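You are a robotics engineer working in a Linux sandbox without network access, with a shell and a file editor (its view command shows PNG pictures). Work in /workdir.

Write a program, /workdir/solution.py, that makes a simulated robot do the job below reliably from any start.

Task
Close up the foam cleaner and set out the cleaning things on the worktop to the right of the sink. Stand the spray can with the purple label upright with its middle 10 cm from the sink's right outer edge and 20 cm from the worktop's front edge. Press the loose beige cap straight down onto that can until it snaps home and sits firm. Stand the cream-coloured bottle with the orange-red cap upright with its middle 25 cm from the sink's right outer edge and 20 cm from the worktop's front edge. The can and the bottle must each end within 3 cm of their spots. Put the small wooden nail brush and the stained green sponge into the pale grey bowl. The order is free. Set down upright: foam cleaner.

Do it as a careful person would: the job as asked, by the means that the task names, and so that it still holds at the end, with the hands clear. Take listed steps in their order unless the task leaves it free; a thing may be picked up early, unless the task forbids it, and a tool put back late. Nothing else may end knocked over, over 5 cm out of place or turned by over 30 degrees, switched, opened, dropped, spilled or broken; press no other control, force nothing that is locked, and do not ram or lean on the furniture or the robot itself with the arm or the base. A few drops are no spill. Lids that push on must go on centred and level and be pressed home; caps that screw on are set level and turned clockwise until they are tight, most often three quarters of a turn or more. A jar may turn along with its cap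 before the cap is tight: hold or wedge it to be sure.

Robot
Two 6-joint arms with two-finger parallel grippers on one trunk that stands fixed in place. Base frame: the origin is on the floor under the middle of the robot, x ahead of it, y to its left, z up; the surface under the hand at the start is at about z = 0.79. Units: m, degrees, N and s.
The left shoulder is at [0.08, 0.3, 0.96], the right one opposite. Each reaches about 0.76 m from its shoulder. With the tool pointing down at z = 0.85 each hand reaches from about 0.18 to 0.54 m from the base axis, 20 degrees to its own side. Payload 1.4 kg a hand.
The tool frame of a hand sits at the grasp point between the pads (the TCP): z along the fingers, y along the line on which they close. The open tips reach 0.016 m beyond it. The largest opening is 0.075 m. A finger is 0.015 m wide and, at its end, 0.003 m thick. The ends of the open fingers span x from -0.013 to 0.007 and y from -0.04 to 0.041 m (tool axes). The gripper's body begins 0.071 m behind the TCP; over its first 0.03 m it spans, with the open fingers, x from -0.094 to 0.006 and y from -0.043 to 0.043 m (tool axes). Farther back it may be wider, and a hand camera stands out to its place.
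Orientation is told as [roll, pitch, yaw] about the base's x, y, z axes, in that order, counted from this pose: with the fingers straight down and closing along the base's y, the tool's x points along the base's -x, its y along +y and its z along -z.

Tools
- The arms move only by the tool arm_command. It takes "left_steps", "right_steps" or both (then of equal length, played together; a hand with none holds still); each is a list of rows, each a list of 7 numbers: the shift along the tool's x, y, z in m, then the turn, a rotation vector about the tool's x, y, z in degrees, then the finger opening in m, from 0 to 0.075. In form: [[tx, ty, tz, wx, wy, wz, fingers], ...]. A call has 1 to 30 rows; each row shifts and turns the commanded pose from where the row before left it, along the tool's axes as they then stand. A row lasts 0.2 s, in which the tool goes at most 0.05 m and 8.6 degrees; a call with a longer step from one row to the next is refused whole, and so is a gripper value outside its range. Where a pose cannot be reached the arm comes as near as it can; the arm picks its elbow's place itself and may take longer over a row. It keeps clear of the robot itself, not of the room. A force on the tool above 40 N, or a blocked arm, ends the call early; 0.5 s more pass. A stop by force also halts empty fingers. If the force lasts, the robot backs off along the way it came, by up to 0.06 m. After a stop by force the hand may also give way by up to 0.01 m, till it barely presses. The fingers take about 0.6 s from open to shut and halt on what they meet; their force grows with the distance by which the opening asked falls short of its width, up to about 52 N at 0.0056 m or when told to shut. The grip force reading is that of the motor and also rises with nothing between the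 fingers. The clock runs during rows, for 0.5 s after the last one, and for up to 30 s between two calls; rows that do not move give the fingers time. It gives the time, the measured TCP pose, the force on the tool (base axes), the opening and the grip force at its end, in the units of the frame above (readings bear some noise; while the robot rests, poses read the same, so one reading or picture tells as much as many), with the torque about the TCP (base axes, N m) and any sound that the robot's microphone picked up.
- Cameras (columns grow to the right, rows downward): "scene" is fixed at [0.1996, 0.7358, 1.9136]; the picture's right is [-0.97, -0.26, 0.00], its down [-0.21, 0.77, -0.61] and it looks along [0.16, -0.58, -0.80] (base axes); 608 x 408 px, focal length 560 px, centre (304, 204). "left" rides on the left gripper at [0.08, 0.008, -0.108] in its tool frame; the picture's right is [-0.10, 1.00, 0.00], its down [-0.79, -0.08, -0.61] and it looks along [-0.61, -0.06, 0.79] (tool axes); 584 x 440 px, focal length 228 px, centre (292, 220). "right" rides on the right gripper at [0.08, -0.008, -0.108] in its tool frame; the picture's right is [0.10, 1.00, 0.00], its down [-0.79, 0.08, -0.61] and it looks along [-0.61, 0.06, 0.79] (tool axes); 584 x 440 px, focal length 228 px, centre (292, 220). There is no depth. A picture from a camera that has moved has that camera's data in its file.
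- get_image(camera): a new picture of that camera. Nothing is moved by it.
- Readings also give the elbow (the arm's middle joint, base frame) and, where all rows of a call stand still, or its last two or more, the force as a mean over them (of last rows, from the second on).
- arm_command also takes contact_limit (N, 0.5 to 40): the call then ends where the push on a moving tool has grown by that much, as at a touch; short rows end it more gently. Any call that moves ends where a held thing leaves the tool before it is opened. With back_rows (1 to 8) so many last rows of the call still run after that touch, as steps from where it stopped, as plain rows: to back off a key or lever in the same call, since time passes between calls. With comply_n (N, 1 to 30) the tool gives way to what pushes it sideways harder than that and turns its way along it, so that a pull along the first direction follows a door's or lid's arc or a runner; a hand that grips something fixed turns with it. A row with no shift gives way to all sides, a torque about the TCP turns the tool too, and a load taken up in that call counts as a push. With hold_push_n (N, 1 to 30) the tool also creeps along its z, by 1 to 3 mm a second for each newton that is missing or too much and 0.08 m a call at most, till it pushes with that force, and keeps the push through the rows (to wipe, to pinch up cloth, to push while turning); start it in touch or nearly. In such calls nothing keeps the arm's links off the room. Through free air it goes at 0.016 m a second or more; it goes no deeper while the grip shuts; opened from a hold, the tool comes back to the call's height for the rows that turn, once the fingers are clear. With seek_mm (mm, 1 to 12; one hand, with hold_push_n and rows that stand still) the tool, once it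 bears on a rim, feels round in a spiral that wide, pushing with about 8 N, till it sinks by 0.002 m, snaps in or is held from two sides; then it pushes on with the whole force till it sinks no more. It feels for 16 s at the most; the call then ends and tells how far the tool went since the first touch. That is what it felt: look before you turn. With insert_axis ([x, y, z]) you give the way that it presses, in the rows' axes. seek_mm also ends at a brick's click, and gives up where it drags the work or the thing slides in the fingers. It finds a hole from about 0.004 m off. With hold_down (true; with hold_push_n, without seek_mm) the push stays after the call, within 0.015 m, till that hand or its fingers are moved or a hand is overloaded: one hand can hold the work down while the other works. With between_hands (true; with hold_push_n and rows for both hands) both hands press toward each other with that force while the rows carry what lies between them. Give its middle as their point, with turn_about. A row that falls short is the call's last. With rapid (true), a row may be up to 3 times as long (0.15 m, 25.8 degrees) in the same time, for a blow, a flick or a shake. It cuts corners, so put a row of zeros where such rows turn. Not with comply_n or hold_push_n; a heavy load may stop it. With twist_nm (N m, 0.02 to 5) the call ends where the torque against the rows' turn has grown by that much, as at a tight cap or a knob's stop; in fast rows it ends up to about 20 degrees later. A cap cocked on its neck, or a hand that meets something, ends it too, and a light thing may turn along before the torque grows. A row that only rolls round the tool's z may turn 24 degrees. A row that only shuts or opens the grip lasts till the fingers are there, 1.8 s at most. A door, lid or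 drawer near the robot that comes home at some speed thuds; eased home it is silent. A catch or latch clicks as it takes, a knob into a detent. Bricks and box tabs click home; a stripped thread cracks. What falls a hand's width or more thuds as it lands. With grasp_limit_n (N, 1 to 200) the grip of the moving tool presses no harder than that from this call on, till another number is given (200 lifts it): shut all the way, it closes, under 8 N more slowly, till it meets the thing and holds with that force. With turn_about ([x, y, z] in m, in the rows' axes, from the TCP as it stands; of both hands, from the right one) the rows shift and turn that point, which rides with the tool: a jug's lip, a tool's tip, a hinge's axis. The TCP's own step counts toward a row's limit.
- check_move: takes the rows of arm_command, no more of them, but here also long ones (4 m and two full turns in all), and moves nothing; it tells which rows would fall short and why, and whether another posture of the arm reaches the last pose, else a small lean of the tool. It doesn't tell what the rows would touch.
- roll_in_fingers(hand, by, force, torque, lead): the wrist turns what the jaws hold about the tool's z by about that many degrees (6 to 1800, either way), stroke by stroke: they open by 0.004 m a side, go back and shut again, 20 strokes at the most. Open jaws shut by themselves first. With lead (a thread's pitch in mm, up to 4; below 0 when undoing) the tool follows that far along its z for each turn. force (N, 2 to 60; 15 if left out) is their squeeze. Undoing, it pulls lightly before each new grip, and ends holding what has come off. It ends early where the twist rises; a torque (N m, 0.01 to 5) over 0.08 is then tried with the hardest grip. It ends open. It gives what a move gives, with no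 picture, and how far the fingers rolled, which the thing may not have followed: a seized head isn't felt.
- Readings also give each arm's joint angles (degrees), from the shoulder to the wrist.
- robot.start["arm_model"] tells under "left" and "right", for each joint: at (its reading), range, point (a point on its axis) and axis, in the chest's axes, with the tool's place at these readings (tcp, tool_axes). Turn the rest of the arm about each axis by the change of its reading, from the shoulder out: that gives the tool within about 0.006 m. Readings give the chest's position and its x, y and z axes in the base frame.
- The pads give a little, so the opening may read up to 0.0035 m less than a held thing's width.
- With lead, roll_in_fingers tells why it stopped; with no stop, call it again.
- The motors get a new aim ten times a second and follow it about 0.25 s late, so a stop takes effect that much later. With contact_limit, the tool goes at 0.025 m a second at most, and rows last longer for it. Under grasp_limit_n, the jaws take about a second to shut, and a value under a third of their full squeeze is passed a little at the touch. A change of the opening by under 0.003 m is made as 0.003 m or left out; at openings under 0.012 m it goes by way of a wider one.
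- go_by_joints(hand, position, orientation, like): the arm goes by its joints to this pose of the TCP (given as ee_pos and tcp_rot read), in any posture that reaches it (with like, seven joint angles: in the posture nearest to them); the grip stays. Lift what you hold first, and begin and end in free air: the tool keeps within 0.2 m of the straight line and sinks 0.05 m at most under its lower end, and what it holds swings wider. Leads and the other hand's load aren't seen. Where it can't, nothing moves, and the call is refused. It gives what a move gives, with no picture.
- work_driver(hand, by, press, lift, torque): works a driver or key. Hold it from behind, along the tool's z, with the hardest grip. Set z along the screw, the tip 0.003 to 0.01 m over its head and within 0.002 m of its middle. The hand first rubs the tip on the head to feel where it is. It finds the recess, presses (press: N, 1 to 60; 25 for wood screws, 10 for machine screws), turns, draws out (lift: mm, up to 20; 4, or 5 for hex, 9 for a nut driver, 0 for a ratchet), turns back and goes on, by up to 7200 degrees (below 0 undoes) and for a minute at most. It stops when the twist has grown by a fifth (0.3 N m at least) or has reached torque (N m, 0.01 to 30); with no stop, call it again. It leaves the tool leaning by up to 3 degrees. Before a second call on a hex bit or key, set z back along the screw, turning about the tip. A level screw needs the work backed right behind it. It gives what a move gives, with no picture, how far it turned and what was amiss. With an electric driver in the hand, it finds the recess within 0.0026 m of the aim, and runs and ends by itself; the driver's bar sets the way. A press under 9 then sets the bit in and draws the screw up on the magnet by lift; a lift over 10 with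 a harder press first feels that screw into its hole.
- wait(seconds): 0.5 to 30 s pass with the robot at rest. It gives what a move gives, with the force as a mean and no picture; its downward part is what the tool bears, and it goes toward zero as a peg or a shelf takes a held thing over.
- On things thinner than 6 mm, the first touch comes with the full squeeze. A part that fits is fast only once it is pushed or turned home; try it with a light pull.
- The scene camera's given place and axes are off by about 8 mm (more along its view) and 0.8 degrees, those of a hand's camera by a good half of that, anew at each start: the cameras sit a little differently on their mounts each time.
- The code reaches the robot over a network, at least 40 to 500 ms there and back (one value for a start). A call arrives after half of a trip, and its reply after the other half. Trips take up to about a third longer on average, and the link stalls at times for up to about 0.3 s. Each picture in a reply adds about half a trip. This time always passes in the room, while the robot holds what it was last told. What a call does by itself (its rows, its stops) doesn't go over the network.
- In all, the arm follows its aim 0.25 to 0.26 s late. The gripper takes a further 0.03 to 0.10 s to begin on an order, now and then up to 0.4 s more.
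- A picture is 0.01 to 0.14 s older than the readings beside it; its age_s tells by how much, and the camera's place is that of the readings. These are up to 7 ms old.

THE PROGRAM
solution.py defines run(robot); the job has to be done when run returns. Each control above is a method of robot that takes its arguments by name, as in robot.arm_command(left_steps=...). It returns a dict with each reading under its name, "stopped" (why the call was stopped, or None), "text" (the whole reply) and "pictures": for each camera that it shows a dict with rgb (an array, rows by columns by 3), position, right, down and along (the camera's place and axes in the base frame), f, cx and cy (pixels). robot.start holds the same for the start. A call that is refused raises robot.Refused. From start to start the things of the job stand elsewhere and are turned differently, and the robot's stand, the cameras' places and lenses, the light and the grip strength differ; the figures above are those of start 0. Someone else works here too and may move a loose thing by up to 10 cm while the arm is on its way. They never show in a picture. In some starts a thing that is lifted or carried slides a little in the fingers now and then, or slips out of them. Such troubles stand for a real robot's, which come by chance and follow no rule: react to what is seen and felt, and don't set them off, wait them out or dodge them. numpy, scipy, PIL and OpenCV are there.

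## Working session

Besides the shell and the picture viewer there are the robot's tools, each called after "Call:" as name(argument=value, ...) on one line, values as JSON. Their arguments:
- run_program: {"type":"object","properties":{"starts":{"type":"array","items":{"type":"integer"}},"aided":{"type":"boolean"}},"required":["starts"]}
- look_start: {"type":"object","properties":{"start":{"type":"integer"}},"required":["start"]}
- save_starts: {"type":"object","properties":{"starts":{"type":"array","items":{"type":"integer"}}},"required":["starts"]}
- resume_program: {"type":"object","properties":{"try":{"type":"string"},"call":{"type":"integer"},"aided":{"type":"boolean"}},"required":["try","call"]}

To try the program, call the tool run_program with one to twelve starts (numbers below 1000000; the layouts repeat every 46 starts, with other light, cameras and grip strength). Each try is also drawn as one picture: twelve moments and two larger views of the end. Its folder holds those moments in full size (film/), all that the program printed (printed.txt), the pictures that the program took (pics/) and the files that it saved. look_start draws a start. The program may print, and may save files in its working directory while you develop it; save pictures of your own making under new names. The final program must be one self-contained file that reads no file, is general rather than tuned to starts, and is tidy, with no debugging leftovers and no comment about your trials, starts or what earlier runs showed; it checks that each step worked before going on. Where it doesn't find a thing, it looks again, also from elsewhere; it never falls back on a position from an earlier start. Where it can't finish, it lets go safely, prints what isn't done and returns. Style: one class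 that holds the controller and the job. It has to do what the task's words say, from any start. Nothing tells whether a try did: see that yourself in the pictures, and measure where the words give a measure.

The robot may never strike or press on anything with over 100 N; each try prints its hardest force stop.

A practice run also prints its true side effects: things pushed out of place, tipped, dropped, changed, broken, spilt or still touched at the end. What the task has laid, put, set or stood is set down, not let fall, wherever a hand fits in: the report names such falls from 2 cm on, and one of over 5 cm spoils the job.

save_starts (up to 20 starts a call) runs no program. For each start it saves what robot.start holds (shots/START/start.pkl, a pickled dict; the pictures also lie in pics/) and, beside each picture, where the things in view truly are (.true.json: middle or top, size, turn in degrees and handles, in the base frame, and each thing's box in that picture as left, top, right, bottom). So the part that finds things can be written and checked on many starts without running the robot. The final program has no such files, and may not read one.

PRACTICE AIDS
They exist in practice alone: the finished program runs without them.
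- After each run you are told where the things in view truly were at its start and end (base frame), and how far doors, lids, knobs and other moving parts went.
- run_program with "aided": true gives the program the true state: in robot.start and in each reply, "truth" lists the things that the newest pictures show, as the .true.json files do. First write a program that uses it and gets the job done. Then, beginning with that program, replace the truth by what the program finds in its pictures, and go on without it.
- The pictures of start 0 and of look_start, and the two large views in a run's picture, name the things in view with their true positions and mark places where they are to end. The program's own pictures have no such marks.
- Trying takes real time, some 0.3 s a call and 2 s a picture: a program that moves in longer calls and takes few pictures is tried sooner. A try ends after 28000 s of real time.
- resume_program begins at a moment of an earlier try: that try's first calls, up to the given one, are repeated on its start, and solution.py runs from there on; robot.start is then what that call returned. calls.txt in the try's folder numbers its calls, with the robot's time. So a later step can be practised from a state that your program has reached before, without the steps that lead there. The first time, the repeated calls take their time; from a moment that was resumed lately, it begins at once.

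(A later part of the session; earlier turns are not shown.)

```bash
cd /workdir; cat src/00_head.py src/10_geom.py src/15_shapes.py src/16_kinds.py
```

```text
"""Close the foam cleaner and set out the cleaning things beside the sink.

The arms' readings are off by degrees, so the program first matches the grain of the
worktop and the wall between its pictures and works out each arm's true geometry from
that. Things are then found by colour and fitted by their outlines, and every move is
checked against what stands around. Lengths are in metres and angles in degrees.
"""
import collections
import contextlib
import itertools
from types import SimpleNamespace as Record

import cv2
import numpy as np
from scipy.spatial.transform import Rotation

TOP = 0.79
UP = np.array([0.0, 0.0, 1.0])
OPEN = 0.075
APPROACH = 0.08
BRUSHING = -0.002

# Where things are to stand, from the corner of the front edge and the sink's right edge.
SPOTS = {"can": np.array([0.20, -0.10]), "bottle": np.array([0.20, -0.25])}
ON_SPOT = 0.018
TRIES = 6

# The arms.
SIDE = {"left": 1.0, "right": -1.0}
UPPER_ARM, FOREARM, WRIST, SHOULDER, ELBOW_BEND = 0.264, 0.25225, 0.074, 0.02, 13.76
TOOL = np.array([0.044, 0.0, 0.1663])
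JOINT_RANGE = np.array([[-148, -88, ELBOW_BEND, -88, -88, -118], [148, 118, 175, 88, 88, 118]])
JOINT_GIVE = np.degrees(1 / np.array([80.0, 80.0, 80.0, 10.0, 10.0, 10.0]))
JOINT_LAG = np.array([0.2, 0.5, 0.4, 0.4, 0.28, 0.26])
# An arm that stands still under a greater load counts as blocked.
STANDING_LOAD = 3.7
UNREAD_GIVE = np.array([0.06, 0.1, 0.4])
POINTING_DOWN = np.diag([-1.0, 1.0, -1.0])
CAMERA_PLACE = {hand: np.array([0.08, 0.008 * side, -0.1076]) for hand, side in SIDE.items()}
CAMERA_AXES = {
    "left": Rotation.from_rotvec([-28.42, -31.36, 91.76], degrees=True).as_matrix(),
    "right": Rotation.from_rotvec([-30.56, -27.73, 81.10], degrees=True).as_matrix(),
}
# An arm's errors: joint zeros, shift and tilt of its base, unread give of three joints per
# N m, shift and turn of its camera.
ERROR_MEAN = np.r_[np.zeros(11), UNREAD_GIVE, np.zeros(6)]
ERROR_SPREAD = np.array([2.0] * 6 + [0.008] * 3 + [0.7] * 2 + [0.04, 0.08, 0.2]
                        + [0.004] * 3 + [0.35] * 3)
ARM_PLAY = np.array([0.0006] * 3 + [np.radians(0.15)] * 3)
SCENE_PLAY = np.array([0.008] * 3 + [np.radians(0.7)] * 3)

# Fitting outlines.
FIT_STEPS = 7
COLOUR_NOISE = np.array([0.02, 0.02, 0.07], np.float32)
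STEP_FILTER = np.array([[-0.15, -0.35, -0.5, 0, 0.5, 0.35, 0.15]], np.float32)
PLAIN_CONTRAST = 0.3
SURE = 0.85

# The first round of pictures: hand, place, heading, pitch and roll.
SURVEY = [
    ("left", (0.33, 0.30, 1.00), 0, 75, 0), ("right", (0.33, -0.30, 1.00), 0, 75, 0),
    ("left", (0.28, 0.24, 1.04), -45, 66, 10), ("right", (0.29, -0.42, 1.04), -20, 70, 0),
    ("left", (0.27, 0.16, 1.04), -30, 72, 25), ("right", (0.27, -0.18, 1.04), 25, 70, -25),
    ("left", (0.37, 0.14, 1.06), -32, 50, 0), ("right", (0.37, -0.14, 1.06), 32, 50, 0),
    ("left", (0.45, 0.17, 1.10), -5, 30, 0), ("right", (0.47, -0.19, 1.10), 5, 30, 0),
]


def turn(axis, degrees):
    """Rotation matrices about the x (0), y (1) or z (2) axis."""
    angle = np.radians(degrees)
    matrix = np.zeros(np.shape(angle) + (3, 3))
    a, b = (axis + 1) % 3, (axis + 2) % 3
    matrix[..., axis, axis] = 1
    matrix[..., a, a] = matrix[..., b, b] = np.cos(angle)
    matrix[..., b, a] = np.sin(angle)
    matrix[..., a, b] = -np.sin(angle)
    return matrix


def spin(vector):
    """Rotation matrices of rotation vectors in radians."""
    return Rotation.from_rotvec(vector).as_matrix()


def spin_of(matrix):
    return Rotation.from_matrix(matrix).as_rotvec()


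def aim(heading, pitch, roll=0.0):
    """Tool axes for fingers that point along a heading and by pitch below the level."""
    return turn(2, heading) @ turn(1, np.asarray(pitch) - 90.0) @ POINTING_DOWN @ turn(2, roll)


def arm_base(hand):
    return np.array([0.06, 0.3 * SIDE[hand], 0.96])


def forward(hand, q):
    """Tool axes and the places of shoulder, elbow, both wrist joints and the TCP."""
    axes = turn(2, q[..., 0])
    places = [arm_base(hand) + axes[..., 0] * SHOULDER]
    pitch = np.cumsum(q[..., 1:4], axis=-1)
    for k, (length, bend) in enumerate([(UPPER_ARM, 0), (FOREARM, ELBOW_BEND), (WRIST, 0)]):
        places.append(places[-1] + (axes @ turn(1, pitch[..., k] - bend))[..., 2] * length)
    axes = axes @ turn(1, pitch[..., 2]) @ turn(0, q[..., 4]) @ turn(2, q[..., 5])
    return axes, np.stack(places + [places[-1] + axes @ TOOL], axis=-2)


def inverse(hand, place, axes):
    """Joint angles for tool poses, and how much reach is left there."""
    wrist = place - axes @ TOOL - arm_base(hand)
    q1 = np.degrees(np.arctan2(wrist[..., 1], wrist[..., 0]))
    local = turn(2, -q1) @ axes
    q5 = -np.degrees(np.arcsin(np.clip(local[..., 1, 2], -1, 1)))
    pitch = (np.degrees(np.arctan2(local[..., 0, 2], local[..., 2, 2])) + 60) % 360 - 60
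    rest = turn(0, -q5) @ turn(1, -pitch) @ local
    q6 = np.degrees(np.arctan2(rest[..., 1, 0], rest[..., 0, 0]))
    out = np.hypot(wrist[..., 0], wrist[..., 1]) - SHOULDER - WRIST * np.sin(np.radians(pitch))
    up = wrist[..., 2] - WRIST * np.cos(np.radians(pitch))
    span = np.hypot(out, up)
    bend = np.arccos(np.clip(
        (span ** 2 - UPPER_ARM ** 2 - FOREARM ** 2) / (2 * UPPER_ARM * FOREARM), -1, 1))
    q2 = np.degrees(np.arctan2(out, up)
                    - np.arctan2(FOREARM * np.sin(bend), UPPER_ARM + FOREARM * np.cos(bend)))
    q3 = np.degrees(bend) + ELBOW_BEND
    return np.stack([q1, q2, q3, pitch - q2 - q3, q5, q6], axis=-1), UPPER_ARM + FOREARM - span


def sag(hand, q, error, load):
    """How far the three pitch joints give, unread, under the arm's own weight and a load."""
    axes, places = forward(hand, q)
    outward = turn(2, q[..., 0])[..., 0]
    out = np.einsum("...kj,...j->...k", places, outward)
    gripper = out[..., 3] + 0.06 * (axes[..., 2] * outward).sum(-1)
    middles = np.concatenate([(out[..., :3] + out[..., 1:4]) / 2, gripper[..., None]], axis=-1)
    weights = 9.81 * np.array([1.2, 1.0, 0.4, 0.9])
    return np.stack([error[11 + k] * (middles[..., k:] - out[..., k:k + 1]) @ weights[k:]
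                     + UNREAD_GIVE[k] * load * (out[..., 4] - out[..., k]) for k in range(3)], axis=-1)


def lift_per_newton(hand, q):
    """How far ahead of the joints their aims must lie to bear a newton at the TCP."""
    heights = forward(hand, q[..., None, :] + np.eye(7, 6) * 0.01)[1][..., 4, 2]
    return (heights[..., :6] - heights[..., 6:]) / np.radians(0.01) * JOINT_GIVE


def true_tool(hand, q, error, load=0.0):
    """Where the tool truly is when the joints read q."""
    angles = q + error[:6]
    angles[..., 1:4] += sag(hand, q, error, load)
    axes, places = forward(hand, angles)
    tilt, base = turn(0, error[9]) @ turn(1, error[10]), arm_base(hand)
    return base + error[6:9] + (places[..., 4, :] - base) @ tilt.T, tilt @ axes


def true_joints(hand, place, axes, error, load=0.0):
    """What the joints have to read for a true tool pose, and the leeway left to the arm."""
    tilt, base = turn(0, error[9]) @ turn(1, error[10]), arm_base(hand)
    angles, reach = inverse(hand, base + (place - base - error[6:9]) @ tilt, tilt.T @ axes)
    q = angles - error[:6]
    for _ in range(2):
        q[..., 1:4] = (angles - error[:6])[..., 1:4] - sag(hand, q, error, load)
    free = np.minimum(q - JOINT_RANGE[0], JOINT_RANGE[1] - q).min(axis=-1)
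    return q, np.minimum(reach, 0.002 * free)


def camera_mount(hand, error):
    return CAMERA_PLACE[hand] + error[14:17], spin(np.radians(error[17:20])) @ CAMERA_AXES[hand]


def true_camera(hand, q, error, load=0.0):
    place, axes = true_tool(hand, q, error, load)
    offset, mount = camera_mount(hand, error)
    return place + axes @ offset, axes @ mount


def pose_gap(pose, other):
    return np.concatenate([pose[0] - other[0], spin_of(pose[1] @ other[1].T)])


def project(view, points):
    """Pixels and depths of points in a view."""
    local = (points - view.place) @ view.axes
    depth = local[..., 2]
    return local[..., :2] / np.maximum(depth, 1e-3)[..., None] * view.f + view.centre, depth


def paint(mask, view, points, value=0, rim=1):
    """Fill the convex outline that points have in a view into a mask, with a rim of pixels."""
    pixels, depth = project(view, points)
    if (depth > 0.01).sum() > 2:
        shape = cv2.convexHull(np.clip(pixels[depth > 0.01], -5000, 5000).astype(np.int32))
        cv2.polylines(cv2.fillConvexPoly(mask, shape, value), [shape], True, value, rim)


def rays(view, pixels):
    flat = (pixels - view.centre) / view.f
    return np.concatenate([flat, np.ones(flat.shape[:-1] + (1,))], axis=-1) @ view.axes.T


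def sheet(corner, across, down, width, height, cell):
    """A rectangle in space, divided into cells like a picture."""
    return Record(corner=np.array(corner, float), steps=np.array([across, down], float) * cell,
                  normal=np.cross(across, down).astype(float), cell=cell,
                  size=(round(width / cell), round(height / cell)))


def rectify(view, image, plane, blend=cv2.INTER_LINEAR):
    """Throw one of a view's images onto a sheet."""
    local = view.axes.T @ np.column_stack([*plane.steps, plane.corner - view.place])
    lens = np.array([[view.f, 0, view.centre[0]], [0, view.f, view.centre[1]], [0, 0, 1]])
    flat = cv2.warpPerspective(image, lens @ local, plane.size, flags=blend | cv2.WARP_INVERSE_MAP)
    flat[local[2, 0] * np.arange(plane.size[0]) + local[2, 1] * np.arange(plane.size[1])[:, None]
         + local[2, 2] < 0.02] = 0
    return flat


def blur(image, sigma):
    return cv2.GaussianBlur(image, (0, 0), sigma)


def sample(image, pixels):
    """Bilinear values of an image at an array of pixels (rows by columns by 2)."""
    return cv2.remap(image, pixels.astype(np.float32), None, cv2.INTER_LINEAR)


def step_in(profile, width):
    """Where a profile rises most from one stretch of that width to the next."""
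    rise = np.convolve(profile, np.repeat([1.0, -1.0], width), "valid")
    return rise.argmax() + width - 0.5


def altered(record, **changes):
    return Record(**{**vars(record), **changes})


def better_half(values):
    return np.sort(values)[len(values) // 2:].mean()


def unit(vectors):
    return vectors / np.maximum(np.linalg.norm(vectors, axis=-1, keepdims=True), 1e-9)


def heading_of(vector):
    return np.degrees(np.arctan2(vector[..., 1], vector[..., 0]))


def tilt_of(axes):
    return np.degrees(np.arccos(np.clip(axes[..., 2, 2], -1, 1)))


def compose(pose, inner):
    """The pose of something that is given in the frame of another pose."""
    return pose[0] + (pose[1] @ inner[0][..., None])[..., 0], pose[1] @ inner[1]


def invert(pose):
    return -(pose[1].mT @ pose[0][..., None])[..., 0], pose[1].mT


def backed(pose, back=0.0, up=0.0):
    """A tool pose drawn back along the fingers and raised."""
    return pose[0] - back * pose[1][..., 2] + up * UP, pose[1]


def route(start, goal, bends, share):
    """Poses at shares of the way from start to goal, bent by waves in place, heading and pitch."""
    waves = np.sin(np.pi * share[:, None] * np.arange(1, bends.shape[-2] + 1)) @ bends
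    axes = spin(share[:, None] * spin_of(goal[1] @ start[1].T)) @ start[1]
    return (start[0] + share[:, None] * (goal[0] - start[0]) + waves[..., :3],
            turn(2, waves[..., 3]) @ axes @ turn(1, waves[..., 4]))


def eased(count):
    """Shares of a way that begin and end gently."""
    return (1 - np.cos(np.linspace(0, np.pi, count + 1)[1:])) / 2


def strides(places, axes):
    """The effort of each step of a route, counting six millimetres for a degree."""
    cosine = ((axes[..., 1:, :, :] * axes[..., :-1, :, :]).sum(axis=(-1, -2)) - 1) / 2
    return np.hypot(np.linalg.norm(np.diff(places, axis=-2), axis=-1),
                    0.006 * np.degrees(np.arccos(np.clip(cosine, -1, 1))))


def distances(points, blocks):
    """Distance of points from the nearest of some upright blocks (see block)."""
    def outside(a, b):
        within = np.minimum(np.maximum(a, b), 0)
        return np.sqrt(np.maximum(a, 0) ** 2 + np.maximum(b, 0) ** 2) + within

    x, y, z = (points[..., k].astype(np.float32) for k in range(3))
    nearest = np.full(x.shape, np.inf, np.float32)
    for mx, my, low, high, length, width, corner, heading in blocks.astype(np.float32):
        cos, sin = np.cos(np.radians(heading)), np.sin(np.radians(heading))
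        flat = outside(np.abs((x - mx) * cos + (y - my) * sin) - (length / 2 - corner),
                       np.abs((y - my) * cos - (x - mx) * sin) - (width / 2 - corner)) - corner
        nearest = np.minimum(nearest, outside(flat, np.maximum(low - z, z - high)))
    return nearest


def gripper_parts(opening):
    """Convex pieces of the gripper in the tool's axes, as its own camera sees them."""
    gap = opening / 2
    finger = np.array([[0.003, gap, 0.017], [-0.008, gap, 0.017], [0.003, gap + 0.003, 0.017],
                       [0.007, gap, -0.06], [0.007, gap + 0.028, -0.055], [-0.05, gap, -0.045],
                       [-0.05, gap + 0.028, -0.055], [-0.09, gap, -0.07]])
    rail = np.array(list(itertools.product([-0.085, 0.007], [-0.055, 0.055], [-0.07, -0.08])))
    motor = np.array(list(itertools.product([-0.085, 0.0], [-0.04, 0.04], [-0.08, -0.12])))
    return finger, finger * [1, -1, 1], rail, motor


def hand_spheres(opening):
    """Spheres (x, y, z, radius) that cover the hand, in the tool's axes."""
    finger = np.array([[-0.003, 0.001, 0.012, 0.005], [-0.005, 0.003, -0.003, 0.007],
                       [-0.003, 0.007, -0.022, 0.01], [-0.02, 0.007, -0.024, 0.01],
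                       [-0.006, 0.012, -0.042, 0.013], [-0.034, 0.012, -0.044, 0.013],
                       [-0.007, 0.016, -0.058, 0.014], [-0.04, 0.016, -0.06, 0.014],
                       [-0.072, 0.012, -0.062, 0.014]]) + [0, opening / 2, 0, 0]
    rail = [[x, y, -0.086, 0.02] for x in (-0.012, -0.044, -0.076) for y in (-0.026, 0, 0.026)]
    motor = [[-0.044, 0, -0.12, 0.038], [-0.044, 0, -0.165, 0.042]]
    camera = [[0.01, 0, -0.125, 0.01], [0.045, 0, -0.122, 0.01], [0.086, 0, -0.116, 0.024]]
    return np.vstack([finger, finger * [1, -1, 1, 1], rail, motor, camera])


# Spheres along the arm: shares of the five joint places, and the radius.
ARM_SPHERES = np.array([[1 - t, t, 0, 0, 0, 0.045] for t in (0.25, 0.5, 0.75, 1)]
                       + [[0, 1 - t, t, 0, 0, 0.042] for t in (0.2, 0.4, 0.6, 0.8, 1)]
                       + [[0, 0, 0.5, 0.5, 0, 0.045]])


def loop(height, length, width=None, corner=None, count=32):
    """Points round a level rectangle with rounded corners; a circle if only a length is given."""
    width = length if width is None else width
    corner = width / 2 if corner is None else corner
    angle = (np.arange(count) + 0.5) * 2 * np.pi / count
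    way = np.column_stack([np.cos(angle), np.sin(angle)])
    flat = np.sign(way) * [length / 2 - corner, width / 2 - corner] + corner * way
    return np.column_stack([flat, np.full(count, height)])


def hull(*loops):
    return np.vstack(loops)


def block(low, high, length, width=None, corner=0.0, at=(0.0, 0.0), heading=0.0):
    """An upright block with rounded corners; a cylinder if only a length is given."""
    if width is None:
        width, corner = length, length / 2
    return [*at, low, high, length, width, corner, heading]


def placed(blocks, place, heading):
    blocks = np.array(blocks)
    blocks[:, :2] = blocks[:, :2] @ turn(2, heading)[:2, :2].T + place[:2]
    return blocks + [0, 0, place[2], place[2], 0, 0, 0, heading]


# Colours as redness, blueness and brightness against the worktop, and their spread.
PURPLE = (0.38, 0.5, -0.6), (0.11, 0.16, 0.6)
ORANGE_RED = (0.53, -0.1, -0.42), (0.09, 0.08, 0.4)
BEIGE = (0.005, -0.082, 0.15), (0.022, 0.022, 0.3)
WOOD = (0.178, -0.24, 0.0), (0.035, 0.045, 0.4)
SHADED_WOOD = (0.16, -0.2, -0.3), (0.045, 0.055, 0.45)
OLIVE = (0.0, -0.46, -0.5), (0.05, 0.08, 0.5)
GREEN = (-0.43, -0.12, -0.65), (0.1, 0.09, 0.5)
PALE_GREY = (-0.023, 0.042, 0.24), (0.02, 0.022, 0.22)
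DARK_BROWN = (0.2, -0.09, -1.0), (0.07, 0.08, 0.25)

# How high the cap's foot is on the can; its place and tilt when it hangs askew on the button.
CAP_SEAT = 0.13
CAP_ASKEW = np.array([0.007, 0.0, 0.136]), 23
# The bowl's width at four heights.
BOWL_WALL = np.array([[0.004, 0.063], [0.02, 0.107], [0.04, 0.136], [0.068, 0.148]])


def gripped(heights, pitches, width, force, weight, shifts=(0.0,), leans=(0,), along=None, at=(0, 0),
            rise=0.0, looks=(APPROACH, 0.035, 0.0), tracking=(0.0003,)):
    """The ways to grip a thing.

    Along is the fingers' heading on it, unless any will do. Rise is the share of the way in and
    out that goes straight down and up instead of along the fingers, and looks are the distances
    on that way from which the thing shows well. If it shows well in the fingers, tracking gives the
    steps by which it is fitted there.
    """
    return Record(heights=heights, pitches=pitches, width=width, force=force, weight=weight, shifts=shifts,
                  leans=leans, along=along, at=np.r_[at, 0], rise=rise, looks=looks, tracking=tracking,
                  opening=np.clip(width + 0.02, 0.03, OPEN))


def drawn_off(grip, pose, distance):
    """A tool pose on the way to or from a grip."""
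    return backed(pose, distance * (1 - grip.rise), distance * grip.rise)


def kind_of(colour, patch, radius, ring, contrast, outlines, blocks, bands=(), turns=(), span=0.9, grip=None):
    """A kind of thing, about the middle of its foot.

    It is found, up to span from the sink, by a patch of its colour and at the given turns on that
    patch (none if it is round), and fitted by the outlines of convex pieces and by bands on its
    near side, which show with the given contrast. The blocks are the room that it takes.
    """
    return Record(colour=colour, patch=patch, radius=radius, ring=ring, contrast=contrast, turns=turns,
                  span=span, outlines=outlines, bands=bands, blocks=blocks, grip=grip)


def rolled_over(kind, roll, colour, patch):
    """A kind of block-shaped thing as it lies after it has fallen and rolled about its length."""
    _, _, _, height, length, width, *_ = kind.blocks[0]
    axes = turn(0, roll)
    place = -axes @ (height / 2 * UP)
    length, width, height = np.abs(axes) @ [length, width, height]
    grip = gripped((height - 0.011,), kind.grip.pitches, width, kind.grip.force, kind.grip.weight,
                   tracking=(), **LENGTHWISE)
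    return kind_of(colour, patch, kind.radius, kind.ring, kind.contrast,
                   [place + height / 2 * UP + outline @ axes.T for outline in kind.outlines],
                   [block(0, height, length, width)], turns=(0, 180), grip=grip)


def thing_at(name, kind, place, axes):
    return Record(name=name, kind=kind, place=place, axes=axes)


def points_of(thing):
    return thing.place + hull(*thing.kind.outlines) @ thing.axes.T


def levelled(thing):
    """A level stand-in for a thing that lies askew, to be gripped at its middle without more looks."""
    grip, half = thing.kind.grip, thing.kind.blocks[0][3] / 2 * UP
    grip = altered(grip, looks=(), tracking=(), opening=min(grip.width + 0.026, OPEN))
    return thing_at(thing.name, altered(thing.kind, grip=grip),
                    thing.place + thing.axes @ half - half, turn(2, heading_of(thing.axes[:, 0])))


LENGTHWISE = dict(shifts=(0.0, -0.012, 0.012, -0.024, 0.024), leans=(0, -10, 10, -20, 20), along=0)
KINDS = {
    "can": kind_of(
        PURPLE, patch=(0, 0, 0.112), radius=0.02, ring=0.06, contrast=0.4,
        outlines=[hull(loop(0.003, 0.062), loop(0.126, 0.062)),
                  hull(loop(0.126, 0.062), loop(0.15, 0.028)),
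                  hull(loop(0.152, 0.015), loop(0.168, 0.015))],
        bands=[loop(0.016, 0.062), loop(0.098, 0.062)],
        blocks=[block(0, 0.128, 0.062), block(0.128, 0.142, 0.05), block(0.142, 0.17, 0.028)],
        grip=gripped((0.09, 0.105), (45, 37, 30, 22, 15, 8), 0.062, 45, 3.2, shifts=(0.0, -0.008))),
    "capped can": kind_of(
        PURPLE, patch=(0, 0, 0.112), radius=0.02, ring=0.06, contrast=0.4,
        outlines=[hull(loop(0.003, 0.062), loop(CAP_SEAT + 0.0445, 0.061)), loop(CAP_SEAT + 0.0445, 0.06)],
        bands=[loop(0.016, 0.062), loop(0.098, 0.062), loop(0.126, 0.062)],
        blocks=[block(0, CAP_SEAT + 0.046, 0.062)],
        grip=gripped((0.09, 0.105), (37, 30, 22, 15), 0.062, 45, 3.3)),
    "cap": kind_of(
        BEIGE, patch=(0, 0, 0.042), radius=0.022, ring=0.04, contrast=0.28,
        outlines=[hull(loop(0, 0.061), loop(0.0445, 0.06)), loop(0.0445, 0.06)],
        blocks=[block(0, 0.046, 0.061)],
        grip=gripped((0.029,), (70, 62, 55, 48), 0.061, 3, 0.1, tracking=(0.001, 0.0003))),
    "bottle": kind_of(
        ORANGE_RED, patch=(0, 0, 0.232), radius=0.01, ring=0.024, contrast=0.38, turns=range(0, 180, 30),
        outlines=[hull(loop(0.221, 0.031), loop(0.244, 0.031)),
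                  hull(*(loop(z, 0.081) * [1, 0.62, 1] for z in (0, 0.06, 0.1, 0.14, 0.178)),
                       loop(0.215, 0.029))],
        blocks=[block(0, 0.182, 0.08, 0.046, 0.022), block(0.182, 0.2, 0.066, 0.04, 0.019),
                block(0.2, 0.214, 0.044, 0.034, 0.017), block(0.214, 0.244, 0.031)],
        grip=gripped((0.228,), (30, 22, 15, 9, 3), 0.03, 45, 4.4)),
    "brush": kind_of(
        WOOD, patch=(0, 0, 0.03), radius=0.018, ring=0.03, contrast=0.41, turns=(0,),
        outlines=[hull(loop(0.016, 0.095, 0.036, 0.013), loop(0.031, 0.095, 0.036, 0.013),
                       loop(0.034, 0.089, 0.03, 0.013))],
        blocks=[block(0, 0.034, 0.095, 0.036, 0.012)],
        grip=gripped((0.026,), (80, 70, 60, 50), 0.036, 25, 0.4, **LENGTHWISE)),
    "sponge": kind_of(
        GREEN, patch=(0, 0, 0.031), radius=0.028, ring=0.05, contrast=0.42, turns=(0,),
        outlines=[hull(loop(0.001, 0.097, 0.061, 0.005), loop(0.031, 0.097, 0.061, 0.005))],
        blocks=[block(0, 0.034, 0.097, 0.061, 0.005)],
        grip=gripped((0.023,), (80, 70, 60, 50), 0.06, 10, 0.2, tracking=(), **LENGTHWISE)),
    "bowl": kind_of(
        PALE_GREY, patch=(0, 0, 0.066), radius=0.06, ring=0.136, contrast=0.32,
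        outlines=[loop(*BOWL_WALL[-1]), hull(*(loop(*ring) for ring in BOWL_WALL))],
        blocks=[block(0, 0.068, 0.15)]),
    "holder": kind_of(
        DARK_BROWN, patch=(0.068, 0, 0.2), radius=0.015, ring=0.024, contrast=0.4,
        turns=range(0, 360, 30), span=0.42,
        outlines=[hull(loop(0, 0.096, 0.076, 0.002), loop(0.15, 0.096, 0.076, 0.002)),
                  loop(0.15, 0.096, 0.076, 0.002)],
        blocks=[block(0, 0.105, 0.096, 0.076), block(0, 0.15, 0.048, 0.076, at=(0.024, 0)),
                block(0, 0.15, 0.002, 0.076, at=(-0.047, 0)), block(0, 0.15, 0.096, 0.002, at=(0, 0.037)),
                block(0, 0.15, 0.096, 0.002, at=(0, -0.037)), block(0.15, 0.19, 0.03, 0.056, at=(0.052, 0)),
                block(0.19, 0.228, 0.03, 0.056, at=(0.069, 0))],
        grip=gripped((0.139,), (42, 36, 30), 0.002, 45, 2.5, shifts=(0.0, 0.008), along=90, at=(-0.047, 0),
                     rise=0.65, looks=(APPROACH,), tracking=())),
}
FALLEN = {
    "brush": [rolled_over(KINDS["brush"], 90, SHADED_WOOD, (0, -0.008, 0.026)),
              rolled_over(KINDS["brush"], 180, SHADED_WOOD, (0, 0, 0.008))],
    "sponge": [rolled_over(KINDS["sponge"], 90, OLIVE, (0, 0.005, 0.05)),
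               rolled_over(KINDS["sponge"], 180, OLIVE, (0, 0, 0.03))],
}
# Where the foot of a thing may be that has fallen into the bowl or onto its rim, and its slope.
BOWL_RESTS = [((0, 0, 0.02), 0), ((0.02, 0, 0.028), 22), ((0.042, 0, 0.04), 45), ((0, 0.06, 0.068), 0)]

# Room to keep out of, from the corner of the front edge and the sink's right edge: the wall
# with its kerb, the sink, the taps, and what is stored along the wall.
WORKTOP_DEPTH = 0.578
KEEP_OUT = [
    block(0, 1.2, 0.2, 3.0, at=(WORKTOP_DEPTH + 0.1, 0)),
    block(0, 0.11, 0.2, 3.0, at=(WORKTOP_DEPTH + 0.078, 0)),
    block(0, 0.075, 0.36, 0.5, at=(0.3, 0.31)),
    block(0, 0.4, 0.3, 0.18, at=(0.43, 0.39)),
    block(0, 0.08, 0.055, at=(0.508, 0.062)),
    block(0, 0.33, 0.024, at=(0.508, 0.062)),
    block(0.23, 0.335, 0.17, 0.026, 0.01, at=(0.44, 0.09), heading=157),
    block(0, 0.24, 0.02, at=(0.373, 0.119)),
    block(0, 0.2, 0.046, 0.08, 0.022, at=(0.527, -0.046)),
    block(0.2, 0.254, 0.034, at=(0.527, -0.046)),
    block(0, 0.37, 0.12, at=(0.503, -0.472)),
]
# Where to look, from that corner, for a thing that has not been seen.
HIDING_PLACES = [(0.5, -0.2, 0.1), (0.33, -0.12, 0.06), (0.12, -0.2, 0.04), (0.25, -0.5, 0.04), (0.5, -0.12, 0.12)]
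ROBOT_BODY = np.array([block(0, 0.81, 0.32, 1.2)]
                      + [block(0, 1.1, 0.09, at=arm_base(hand)[:2]) for hand in SIDE])
EDGE_ROUNDING = np.array([0.003, -0.002, 0.0])
```

```bash
cd /workdir; cat src/20_class.py src/30_calib.py src/40_see.py
```

```text
class CleaningJob:
    """The controller of the two arms, and the job. What has not worked raises RuntimeError."""

    def __init__(self, robot):
        self.robot = robot
        self.reading = robot.start
        self.arms = {
            hand: Record(hand=hand, error=ERROR_MEAN, mean=ERROR_MEAN,
                         certainty=np.diag(ERROR_SPREAD ** -2), command=self.read_pose(hand),
                         lead=np.zeros(6), trim=np.zeros(6), load=0.0, opening=OPEN, held=None)
            for hand in SIDE}
        for arm in self.arms.values():
            arm.aims, arm.goal = self.joints(arm), self.pose(arm)
        self.planes = {"top": sheet([0.84, 0.5, TOP], [0, -1, 0], [-1, 0, 0], 1.3, 0.64, 0.002)}
        self.map, self.scene_pose, self.white, self.corner = [], None, {}, None
        self.kinds, self.things = dict(KINDS), {}
        self.in_bowl, self.drops, self.holder_home = {}, collections.Counter(), None
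        self.snapped = self.reviewed = False
        self.random = np.random.default_rng(0)

    def note(self, *words):  #DEV
        text = " ".join(np.array2string(w, precision=1, suppress_small=True) if isinstance(w, np.ndarray)  #DEV
                        else "%.2f" % w if isinstance(w, float) else str(w) for w in words)  #DEV
        if hasattr(self.robot, "note"): self.robot.note(text, self)  #DEV

    def read_pose(self, hand):
        axes = Rotation.from_euler("xyz", self.reading[hand + "_tcp_rot"], degrees=True).as_matrix()
        return np.array(self.reading[hand + "_ee_pos"], float), axes @ POINTING_DOWN

    def joints(self, arm):
        return inverse(arm.hand, *self.read_pose(arm.hand))[0]

    def pose(self, arm):
        """The true pose of an arm's tool."""
        return true_tool(arm.hand, self.joints(arm), arm.error, arm.load)

    def width(self, arm):
        return self.reading[arm.hand + "_grip_width"]

    def body(self, arm, q, opening):
        """Spheres that cover an arm and its hand."""
        joints = forward(arm.hand, q)[1]
        place, axes = true_tool(arm.hand, q, arm.error)
        hand = hand_spheres(opening)
        centres = ARM_SPHERES[:, :5] @ joints, place[..., None, :] + hand[:, :3] @ axes.mT
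        return np.concatenate(centres, axis=-2), np.r_[ARM_SPHERES[:, 5], hand[:, 3]]

    # ------------------------------------------------------------------ pictures

    def look(self, name):
        """Take a picture and find out where its camera truly was."""
        view = self.make_view(name, self.robot.get_image(camera=name)["pictures"][name])
        if self.map and name != "scene" and abs(self.arms[name].load) < 1:
            self.locate(view)
        self.last_view = view  #DEV
        if hasattr(self.robot, "view"): self.robot.view(view)  #DEV
        return view

    def make_view(self, name, picture):
        """Wrap a picture with the best guess of its camera's true pose."""
        view = Record(name=name, rgb=np.ascontiguousarray(picture["rgb"]), f=picture["f"],
                      centre=np.array([picture["cx"], picture["cy"]]) - 0.5, grain={}, colours={})
        if name == "scene":
            u, _, vt = np.linalg.svd(np.column_stack([picture[k] for k in ("right", "down", "along")]))
            view.given = np.array(picture["position"], float), u @ vt
            view.place, view.axes = self.scene_pose or view.given
        else:
            arm = self.arms[name]
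            view.q = self.joints(arm)
            view.place, view.axes = true_camera(name, view.q, arm.error, arm.load)
        view.clear = self.robot_mask(view)
        return view

    def robot_mask(self, view):
        """1 where no part of the robot hides the view."""
        clear = np.ones(view.rgb.shape[:2], np.uint8)
        for arm in self.arms.values():
            if arm.hand == view.name:
                place, axes = self.tool_in(view)
                for part in gripper_parts(self.width(arm)):
                    paint(clear, view, place + part @ axes.T)
            else:
                centres, radii = self.body(arm, self.joints(arm), OPEN)
                for pixel, depth, radius in zip(*project(view, centres), radii):
                    if depth > 0.04:
                        size = (radius + 0.008) * view.f / depth
                        cv2.circle(clear, pixel.astype(int).tolist(), int(size), 0, -1)
        return cv2.erode(clear, np.ones((5, 5), np.uint8))

    def tool_in(self, view):
        """The true tool pose at the moment of a hand's picture."""
        mount = camera_mount(view.name, self.arms[view.name].error)
        return compose((view.place, view.axes), invert(mount))

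    # --------------------------------------------------------------- calibration

    def grain(self, view, key):
        """The fine pattern of the worktop or wall as a view shows it, and where it is sharp."""
        plane = self.planes[key]
        grey = np.log(cv2.cvtColor(view.rgb, cv2.COLOR_RGB2GRAY).astype(np.float32) + 8)
        rows, columns = np.mgrid[:grey.shape[0], :grey.shape[1]]
        gap = (plane.corner - view.place) @ plane.normal
        steep = rays(view, np.stack([columns, rows], axis=-1)) @ plane.normal * np.sign(gap)
        sharp = steep > np.sqrt(abs(gap) / view.f / (3.5 * plane.cell))
        valid = rectify(view, view.clear * sharp, plane, cv2.INTER_NEAREST)
        image = blur(rectify(view, grey - np.median(grey), plane, cv2.INTER_CUBIC), 1.0)
        image -= blur(image, 5)
        view.grain[key] = image / np.sqrt(blur(image * image, 8) + 0.004 ** 2), valid

    @staticmethod
    def keypoints(image, valid):
        sift = cv2.SIFT_create(contrastThreshold=0.02)
        grey = np.clip(image * 45 + 128, 0, 255).astype(np.uint8)
        found = {point.pt: point for point in sift.detect(grey, cv2.erode(valid, np.ones((7, 7))))}
        points = sorted(found.values(), key=lambda point: -point.response * point.size)[:2000]
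        for point in points:
            point.angle = 0
        points, marks = sift.compute(grey, points)
        return np.array([point.pt for point in points], np.float32).reshape(-1, 2), marks

    @staticmethod
    def match_keypoints(first, second, reach=60):
        """Matching cells of two sheets that may be far out of register."""
        (a, marks_a), (b, marks_b) = first, second
        if min(len(a), len(b)) < 20:
            return None
        cost = (marks_a ** 2).sum(1)[:, None] + (marks_b ** 2).sum(1) - 2 * marks_a @ marks_b.T
        for axis in range(2):
            cost[np.abs(a[:, None, axis] - b[:, axis]) > reach] = np.inf
        own, partner = np.arange(len(a)), cost.argmin(axis=1)
        best, mutual = cost[own, partner], cost.argmin(axis=0)[partner] == own
        cost[own, partner] = np.inf
        good = mutual & (best < 0.72 * cost.min(axis=1))
        if good.sum() < 16:
            return None
        a, b = a[good], b[partner[good]]
        fits = cv2.findHomography(a, b, cv2.RANSAC, 2.5)[1].ravel() > 0
        return (a[fits], b[fits]) if fits.sum() >= 16 else None

    @staticmethod
    def match_patches(first, second, reach=7, half=10, step=14):
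        """Matching cells of two sheets that are nearly in register."""
        (image_a, valid_a), (image_b, valid_b) = first, second
        wide = half + reach
        both = cv2.erode(valid_a & valid_b, np.ones((2 * half + 1, 2 * half + 1)))
        pairs = []
        for y, x in np.argwhere(both[wide:-wide:step, wide:-wide:step]) * step + wide:
            score = cv2.matchTemplate(image_b[y - wide:y + wide + 1, x - wide:x + wide + 1],
                                      image_a[y - half:y + half + 1, x - half:x + half + 1],
                                      cv2.TM_CCOEFF_NORMED)
            _, peak, _, (u, v) = cv2.minMaxLoc(score)
            if peak < 0.6 or not (0 < u < 2 * reach and 0 < v < 2 * reach):
                continue
            (nw, north, ne), (west, _, east), (sw, south, se) = score[v - 1:v + 2, u - 1:u + 2]
            gx, gy = (east - west) / 2, (south - north) / 2
            xx, yy, xy = 2 * peak - east - west, 2 * peak - north - south, (ne + sw - nw - se) / 4
            det = xx * yy - xy * xy
            if det > 0.02 * (xx + yy) > 0:
                pairs.append((x, y, x + u - reach + (yy * gx - xy * gy) / det,
                              y + v - reach + (xx * gy - xy * gx) / det))
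        return np.hsplit(np.array(pairs), 2) if len(pairs) >= 6 else None

    def link(self, key, first, second, cells):
        plane = self.planes[key]
        a, b = (project(view, plane.corner + own @ plane.steps)[0]
                for view, own in zip((first, second), cells))
        return Record(key=key, first=first, second=second, a=a, b=b)

    def link_terms(self, link):
        """Weighted misfits of a link, with their slopes for both poses and the plane."""
        plane, first, second = self.planes[link.key], link.first, link.second
        ray = rays(first, link.a)
        steep = ray @ plane.normal
        depth = (plane.corner - first.place) @ plane.normal / steep
        point = first.place + ray * depth[:, None]
        pixel, far = project(second, point)
        flat = (pixel - second.centre) / second.f
        by_point = (second.axes.T[:2] - flat[:, :, None] * second.axes.T[2]) \
            * (second.f / np.maximum(far, 0.02))[:, None, None]
        by_plane = by_point @ (ray / steep[:, None])[:, :, None]
        by_place = by_point - by_plane * plane.normal
        slopes = np.concatenate([
            by_place, np.cross((point - first.place)[:, None], by_place),
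            -by_point, np.cross(by_point, (point - second.place)[:, None]),
            by_plane * (link.key == "wall")], axis=-1)
        stretch = by_place @ first.axes[:, :2] * (depth / first.f)[:, None, None]
        weight = np.linalg.inv(np.linalg.cholesky(np.eye(2) + stretch @ stretch.mT)) / 0.3
        return (weight @ (pixel - link.b)[:, :, None])[..., 0], weight @ slopes

    def pose_terms(self, view):
        """Weighted gap between a view's pose and the one the readings give, with slopes."""
        pose = view.place, view.axes
        if view.name == "scene":
            return pose_gap(pose, view.given) / SCENE_PLAY, np.diag(1 / SCENE_PLAY)
        error = self.arms[view.name].error
        expected = true_camera(view.name, view.q, error)
        if not hasattr(view, "slopes"):
            view.slopes = np.column_stack([
                pose_gap(true_camera(view.name, view.q, error + step), expected) / step.sum()
                for step in np.diag(ERROR_SPREAD / 100)])
        return (pose_gap(pose, expected) / ARM_PLAY,
                np.hstack([np.eye(6), -view.slopes]) / ARM_PLAY[:, None])

    def adjust(self, views, links, rounds, lenient, free_wall=False):
        """Fit the views' poses and the arms' errors to the links; return the normal matrix."""
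        count, width = 6 * len(views), len(ERROR_MEAN)
        slots = {id(view): 6 * k + np.arange(6) for k, view in enumerate(views)}
        slots.update({hand: count + width * k + np.arange(width) for k, hand in enumerate(SIDE)})
        wall = count + 2 * width
        fixed = np.full(6, wall + 1)
        for k in range(rounds):
            normal, pull = np.zeros((wall + 2, wall + 2)), np.zeros(wall + 2)

            def add(where, misfit, slopes):
                normal[np.ix_(where, where)] += slopes.T @ slopes
                pull[where] -= slopes.T @ misfit

            for link in links:
                misfit, slopes = self.link_terms(link)
                size = np.linalg.norm(misfit, axis=1)
                trust = (1 + (size / max(1.2, lenient * 0.4 ** k)) ** 2) ** -0.5
                link.agreed = int((size < 2).sum())
                add(np.r_[slots.get(id(link.first), fixed), slots[id(link.second)],
                          wall if free_wall else wall + 1],
                    (misfit * trust[:, None]).ravel(), (slopes * trust[:, None, None]).reshape(-1, 13))
            for view in views:
                add(np.r_[slots[id(view)], slots.get(view.name, [])].astype(int),
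                    *self.pose_terms(view))
            for hand, arm in self.arms.items():
                normal[np.ix_(slots[hand], slots[hand])] += arm.certainty
                pull[slots[hand]] += arm.certainty @ (arm.mean - arm.error)
            normal[wall, wall] += 1 / 0.05 ** 2
            step = np.linalg.solve(normal[:-1, :-1], pull[:-1])
            for view in views:
                view.place = view.place + step[slots[id(view)][:3]]
                view.axes = spin(step[slots[id(view)][3:]]) @ view.axes
            for hand, arm in self.arms.items():
                arm.error = arm.error + step[slots[hand]]
            if free_wall:
                self.planes["wall"].corner += self.planes["wall"].normal * step[wall]
        return normal[:-1, :-1], slots

    def register(self, views, rounds):
        """Match the patterns between all pairs of views and adjust to them."""
        links = []
        for key in self.planes:
            for view in views:
                self.grain(view, key)
            for first, second in itertools.combinations(views, 2):
                cells = self.match_patches(first.grain[key], second.grain[key])
                if cells is not None:
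                    links.append(self.link(key, first, second, cells))
        normal, slots = self.adjust(views, links, rounds, 20, free_wall="wall" in self.planes)
        return links, normal, slots

    def calibrate(self, views):
        """Work out the arms' errors from a round of views, which then serve as the map."""
        for view in views:
            self.grain(view, "top")
        marks = [self.keypoints(*view.grain["top"]) for view in views]
        links = []
        for i, j in itertools.combinations(range(len(views)), 2):
            cells = self.match_keypoints(marks[i], marks[j])
            if cells is not None:
                links.append(self.link("top", views[i], views[j], cells))
        self.adjust(views, links, 8, 150)
        self.register(views, 5)
        self.find_white(views)
        self.find_edges(views)
        self.planes["wall"] = sheet([self.corner[0] + WORKTOP_DEPTH, self.corner[1] + 0.6, 1.5],
                                    [0, -1, 0], [0, 0, -1], 0.9, 0.66, 0.003)
        links, normal, slots = self.register(views, 6)
        self.find_edges(views)
        for hand, arm in self.arms.items():
            arm.mean, arm.certainty = arm.error, normal[np.ix_(slots[hand], slots[hand])]
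        for view in views:
            view.agreed = sum(link.agreed for link in links
                              if view is link.first or view is link.second)
            if view.name == "scene":
                self.scene_pose = view.place, view.axes
        self.map = [view for view in views if view.agreed >= 60]
        for view, key in itertools.product(self.map, self.planes):
            self.grain(view, key)

    def locate(self, view):
        """Find a new hand view's true pose in the map, and learn more about its arm."""
        links = []
        for key in self.planes:
            self.grain(view, key)
            shared = [(view.grain[key][1] & known.grain[key][1]).sum() for known in self.map]
            for k in np.argsort(shared)[-4:]:
                cells = self.match_patches(self.map[k].grain[key], view.grain[key])
                if cells is not None:
                    links.append(self.link(key, self.map[k], view, cells))
        before = view.place, view.axes  #DEV
        normal, slots = self.adjust([view], links, 5, 20)
        arm, own = self.arms[view.name], np.ix_(slots[view.name], slots[view.name])
        arm.mean, arm.certainty = arm.error, np.linalg.inv(np.linalg.inv(normal)[own])
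        self.note("  locate", sum(link.agreed for link in links), pose_gap((view.place, view.axes), before) * ([1000] * 3 + [57.3] * 3))  #DEV

    # -------------------------------------------------------------------- seeing

    def find_white(self, views):
        """Take each camera's colour of the worktop as its neutral."""
        patch = sheet([0.6, -0.05, TOP], [0, -1, 0], [-1, 0, 0], 0.55, 0.3, 0.005)
        for name in {view.name for view in views}:
            seen = [rectify(view, blur(view.rgb, 2), patch)[rectify(view, view.clear, patch) > 0]
                    for view in views if view.name == name]
            self.white[name] = np.median(self.log_colour(np.concatenate(seen)), axis=0)

    @staticmethod
    def log_colour(rgb):
        """Redness, blueness and brightness, as logarithms."""
        red, green, blue = np.moveaxis(np.log(rgb.astype(np.float32) + 6), -1, 0)
        return np.stack([red - green, blue - green, (red + green + blue) / 3], axis=-1)

    def colour(self, view):
        if "all" not in view.colours:
            view.colours["all"] = self.log_colour(view.rgb) - self.white[view.name]
        return view.colours["all"]

    def find_edges(self, views):
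        """Find the worktop's front edge and the sink's right outer edge."""
        plane = sheet([0.1, -0.5, TOP], [0, 1, 0], [1, 0, 0], 1.0, 0.6, 0.002)
        layers = np.ma.masked_array(
            [rectify(view, self.colour(view), plane) for view in views],
            [np.dstack([rectify(view, view.clear, plane) == 0] * 3) for view in views])
        red, blue, bright = np.moveaxis(np.ma.median(layers, axis=0).filled(0), -1, 0)
        foreign = np.clip(np.hypot(red, blue) / 0.15 + np.maximum(-bright - 0.3, 0) / 0.4, 0, 1)
        front = step_in(-foreign.mean(axis=1), 8)
        rows = slice(int(front) + 65, int(front) + 130)
        side = step_in(np.clip(blue[rows] / 0.12, 0, 1).mean(axis=0), 25)
        self.corner = plane.corner + np.array([front, side, 0]) * plane.cell + EDGE_ROUNDING
```

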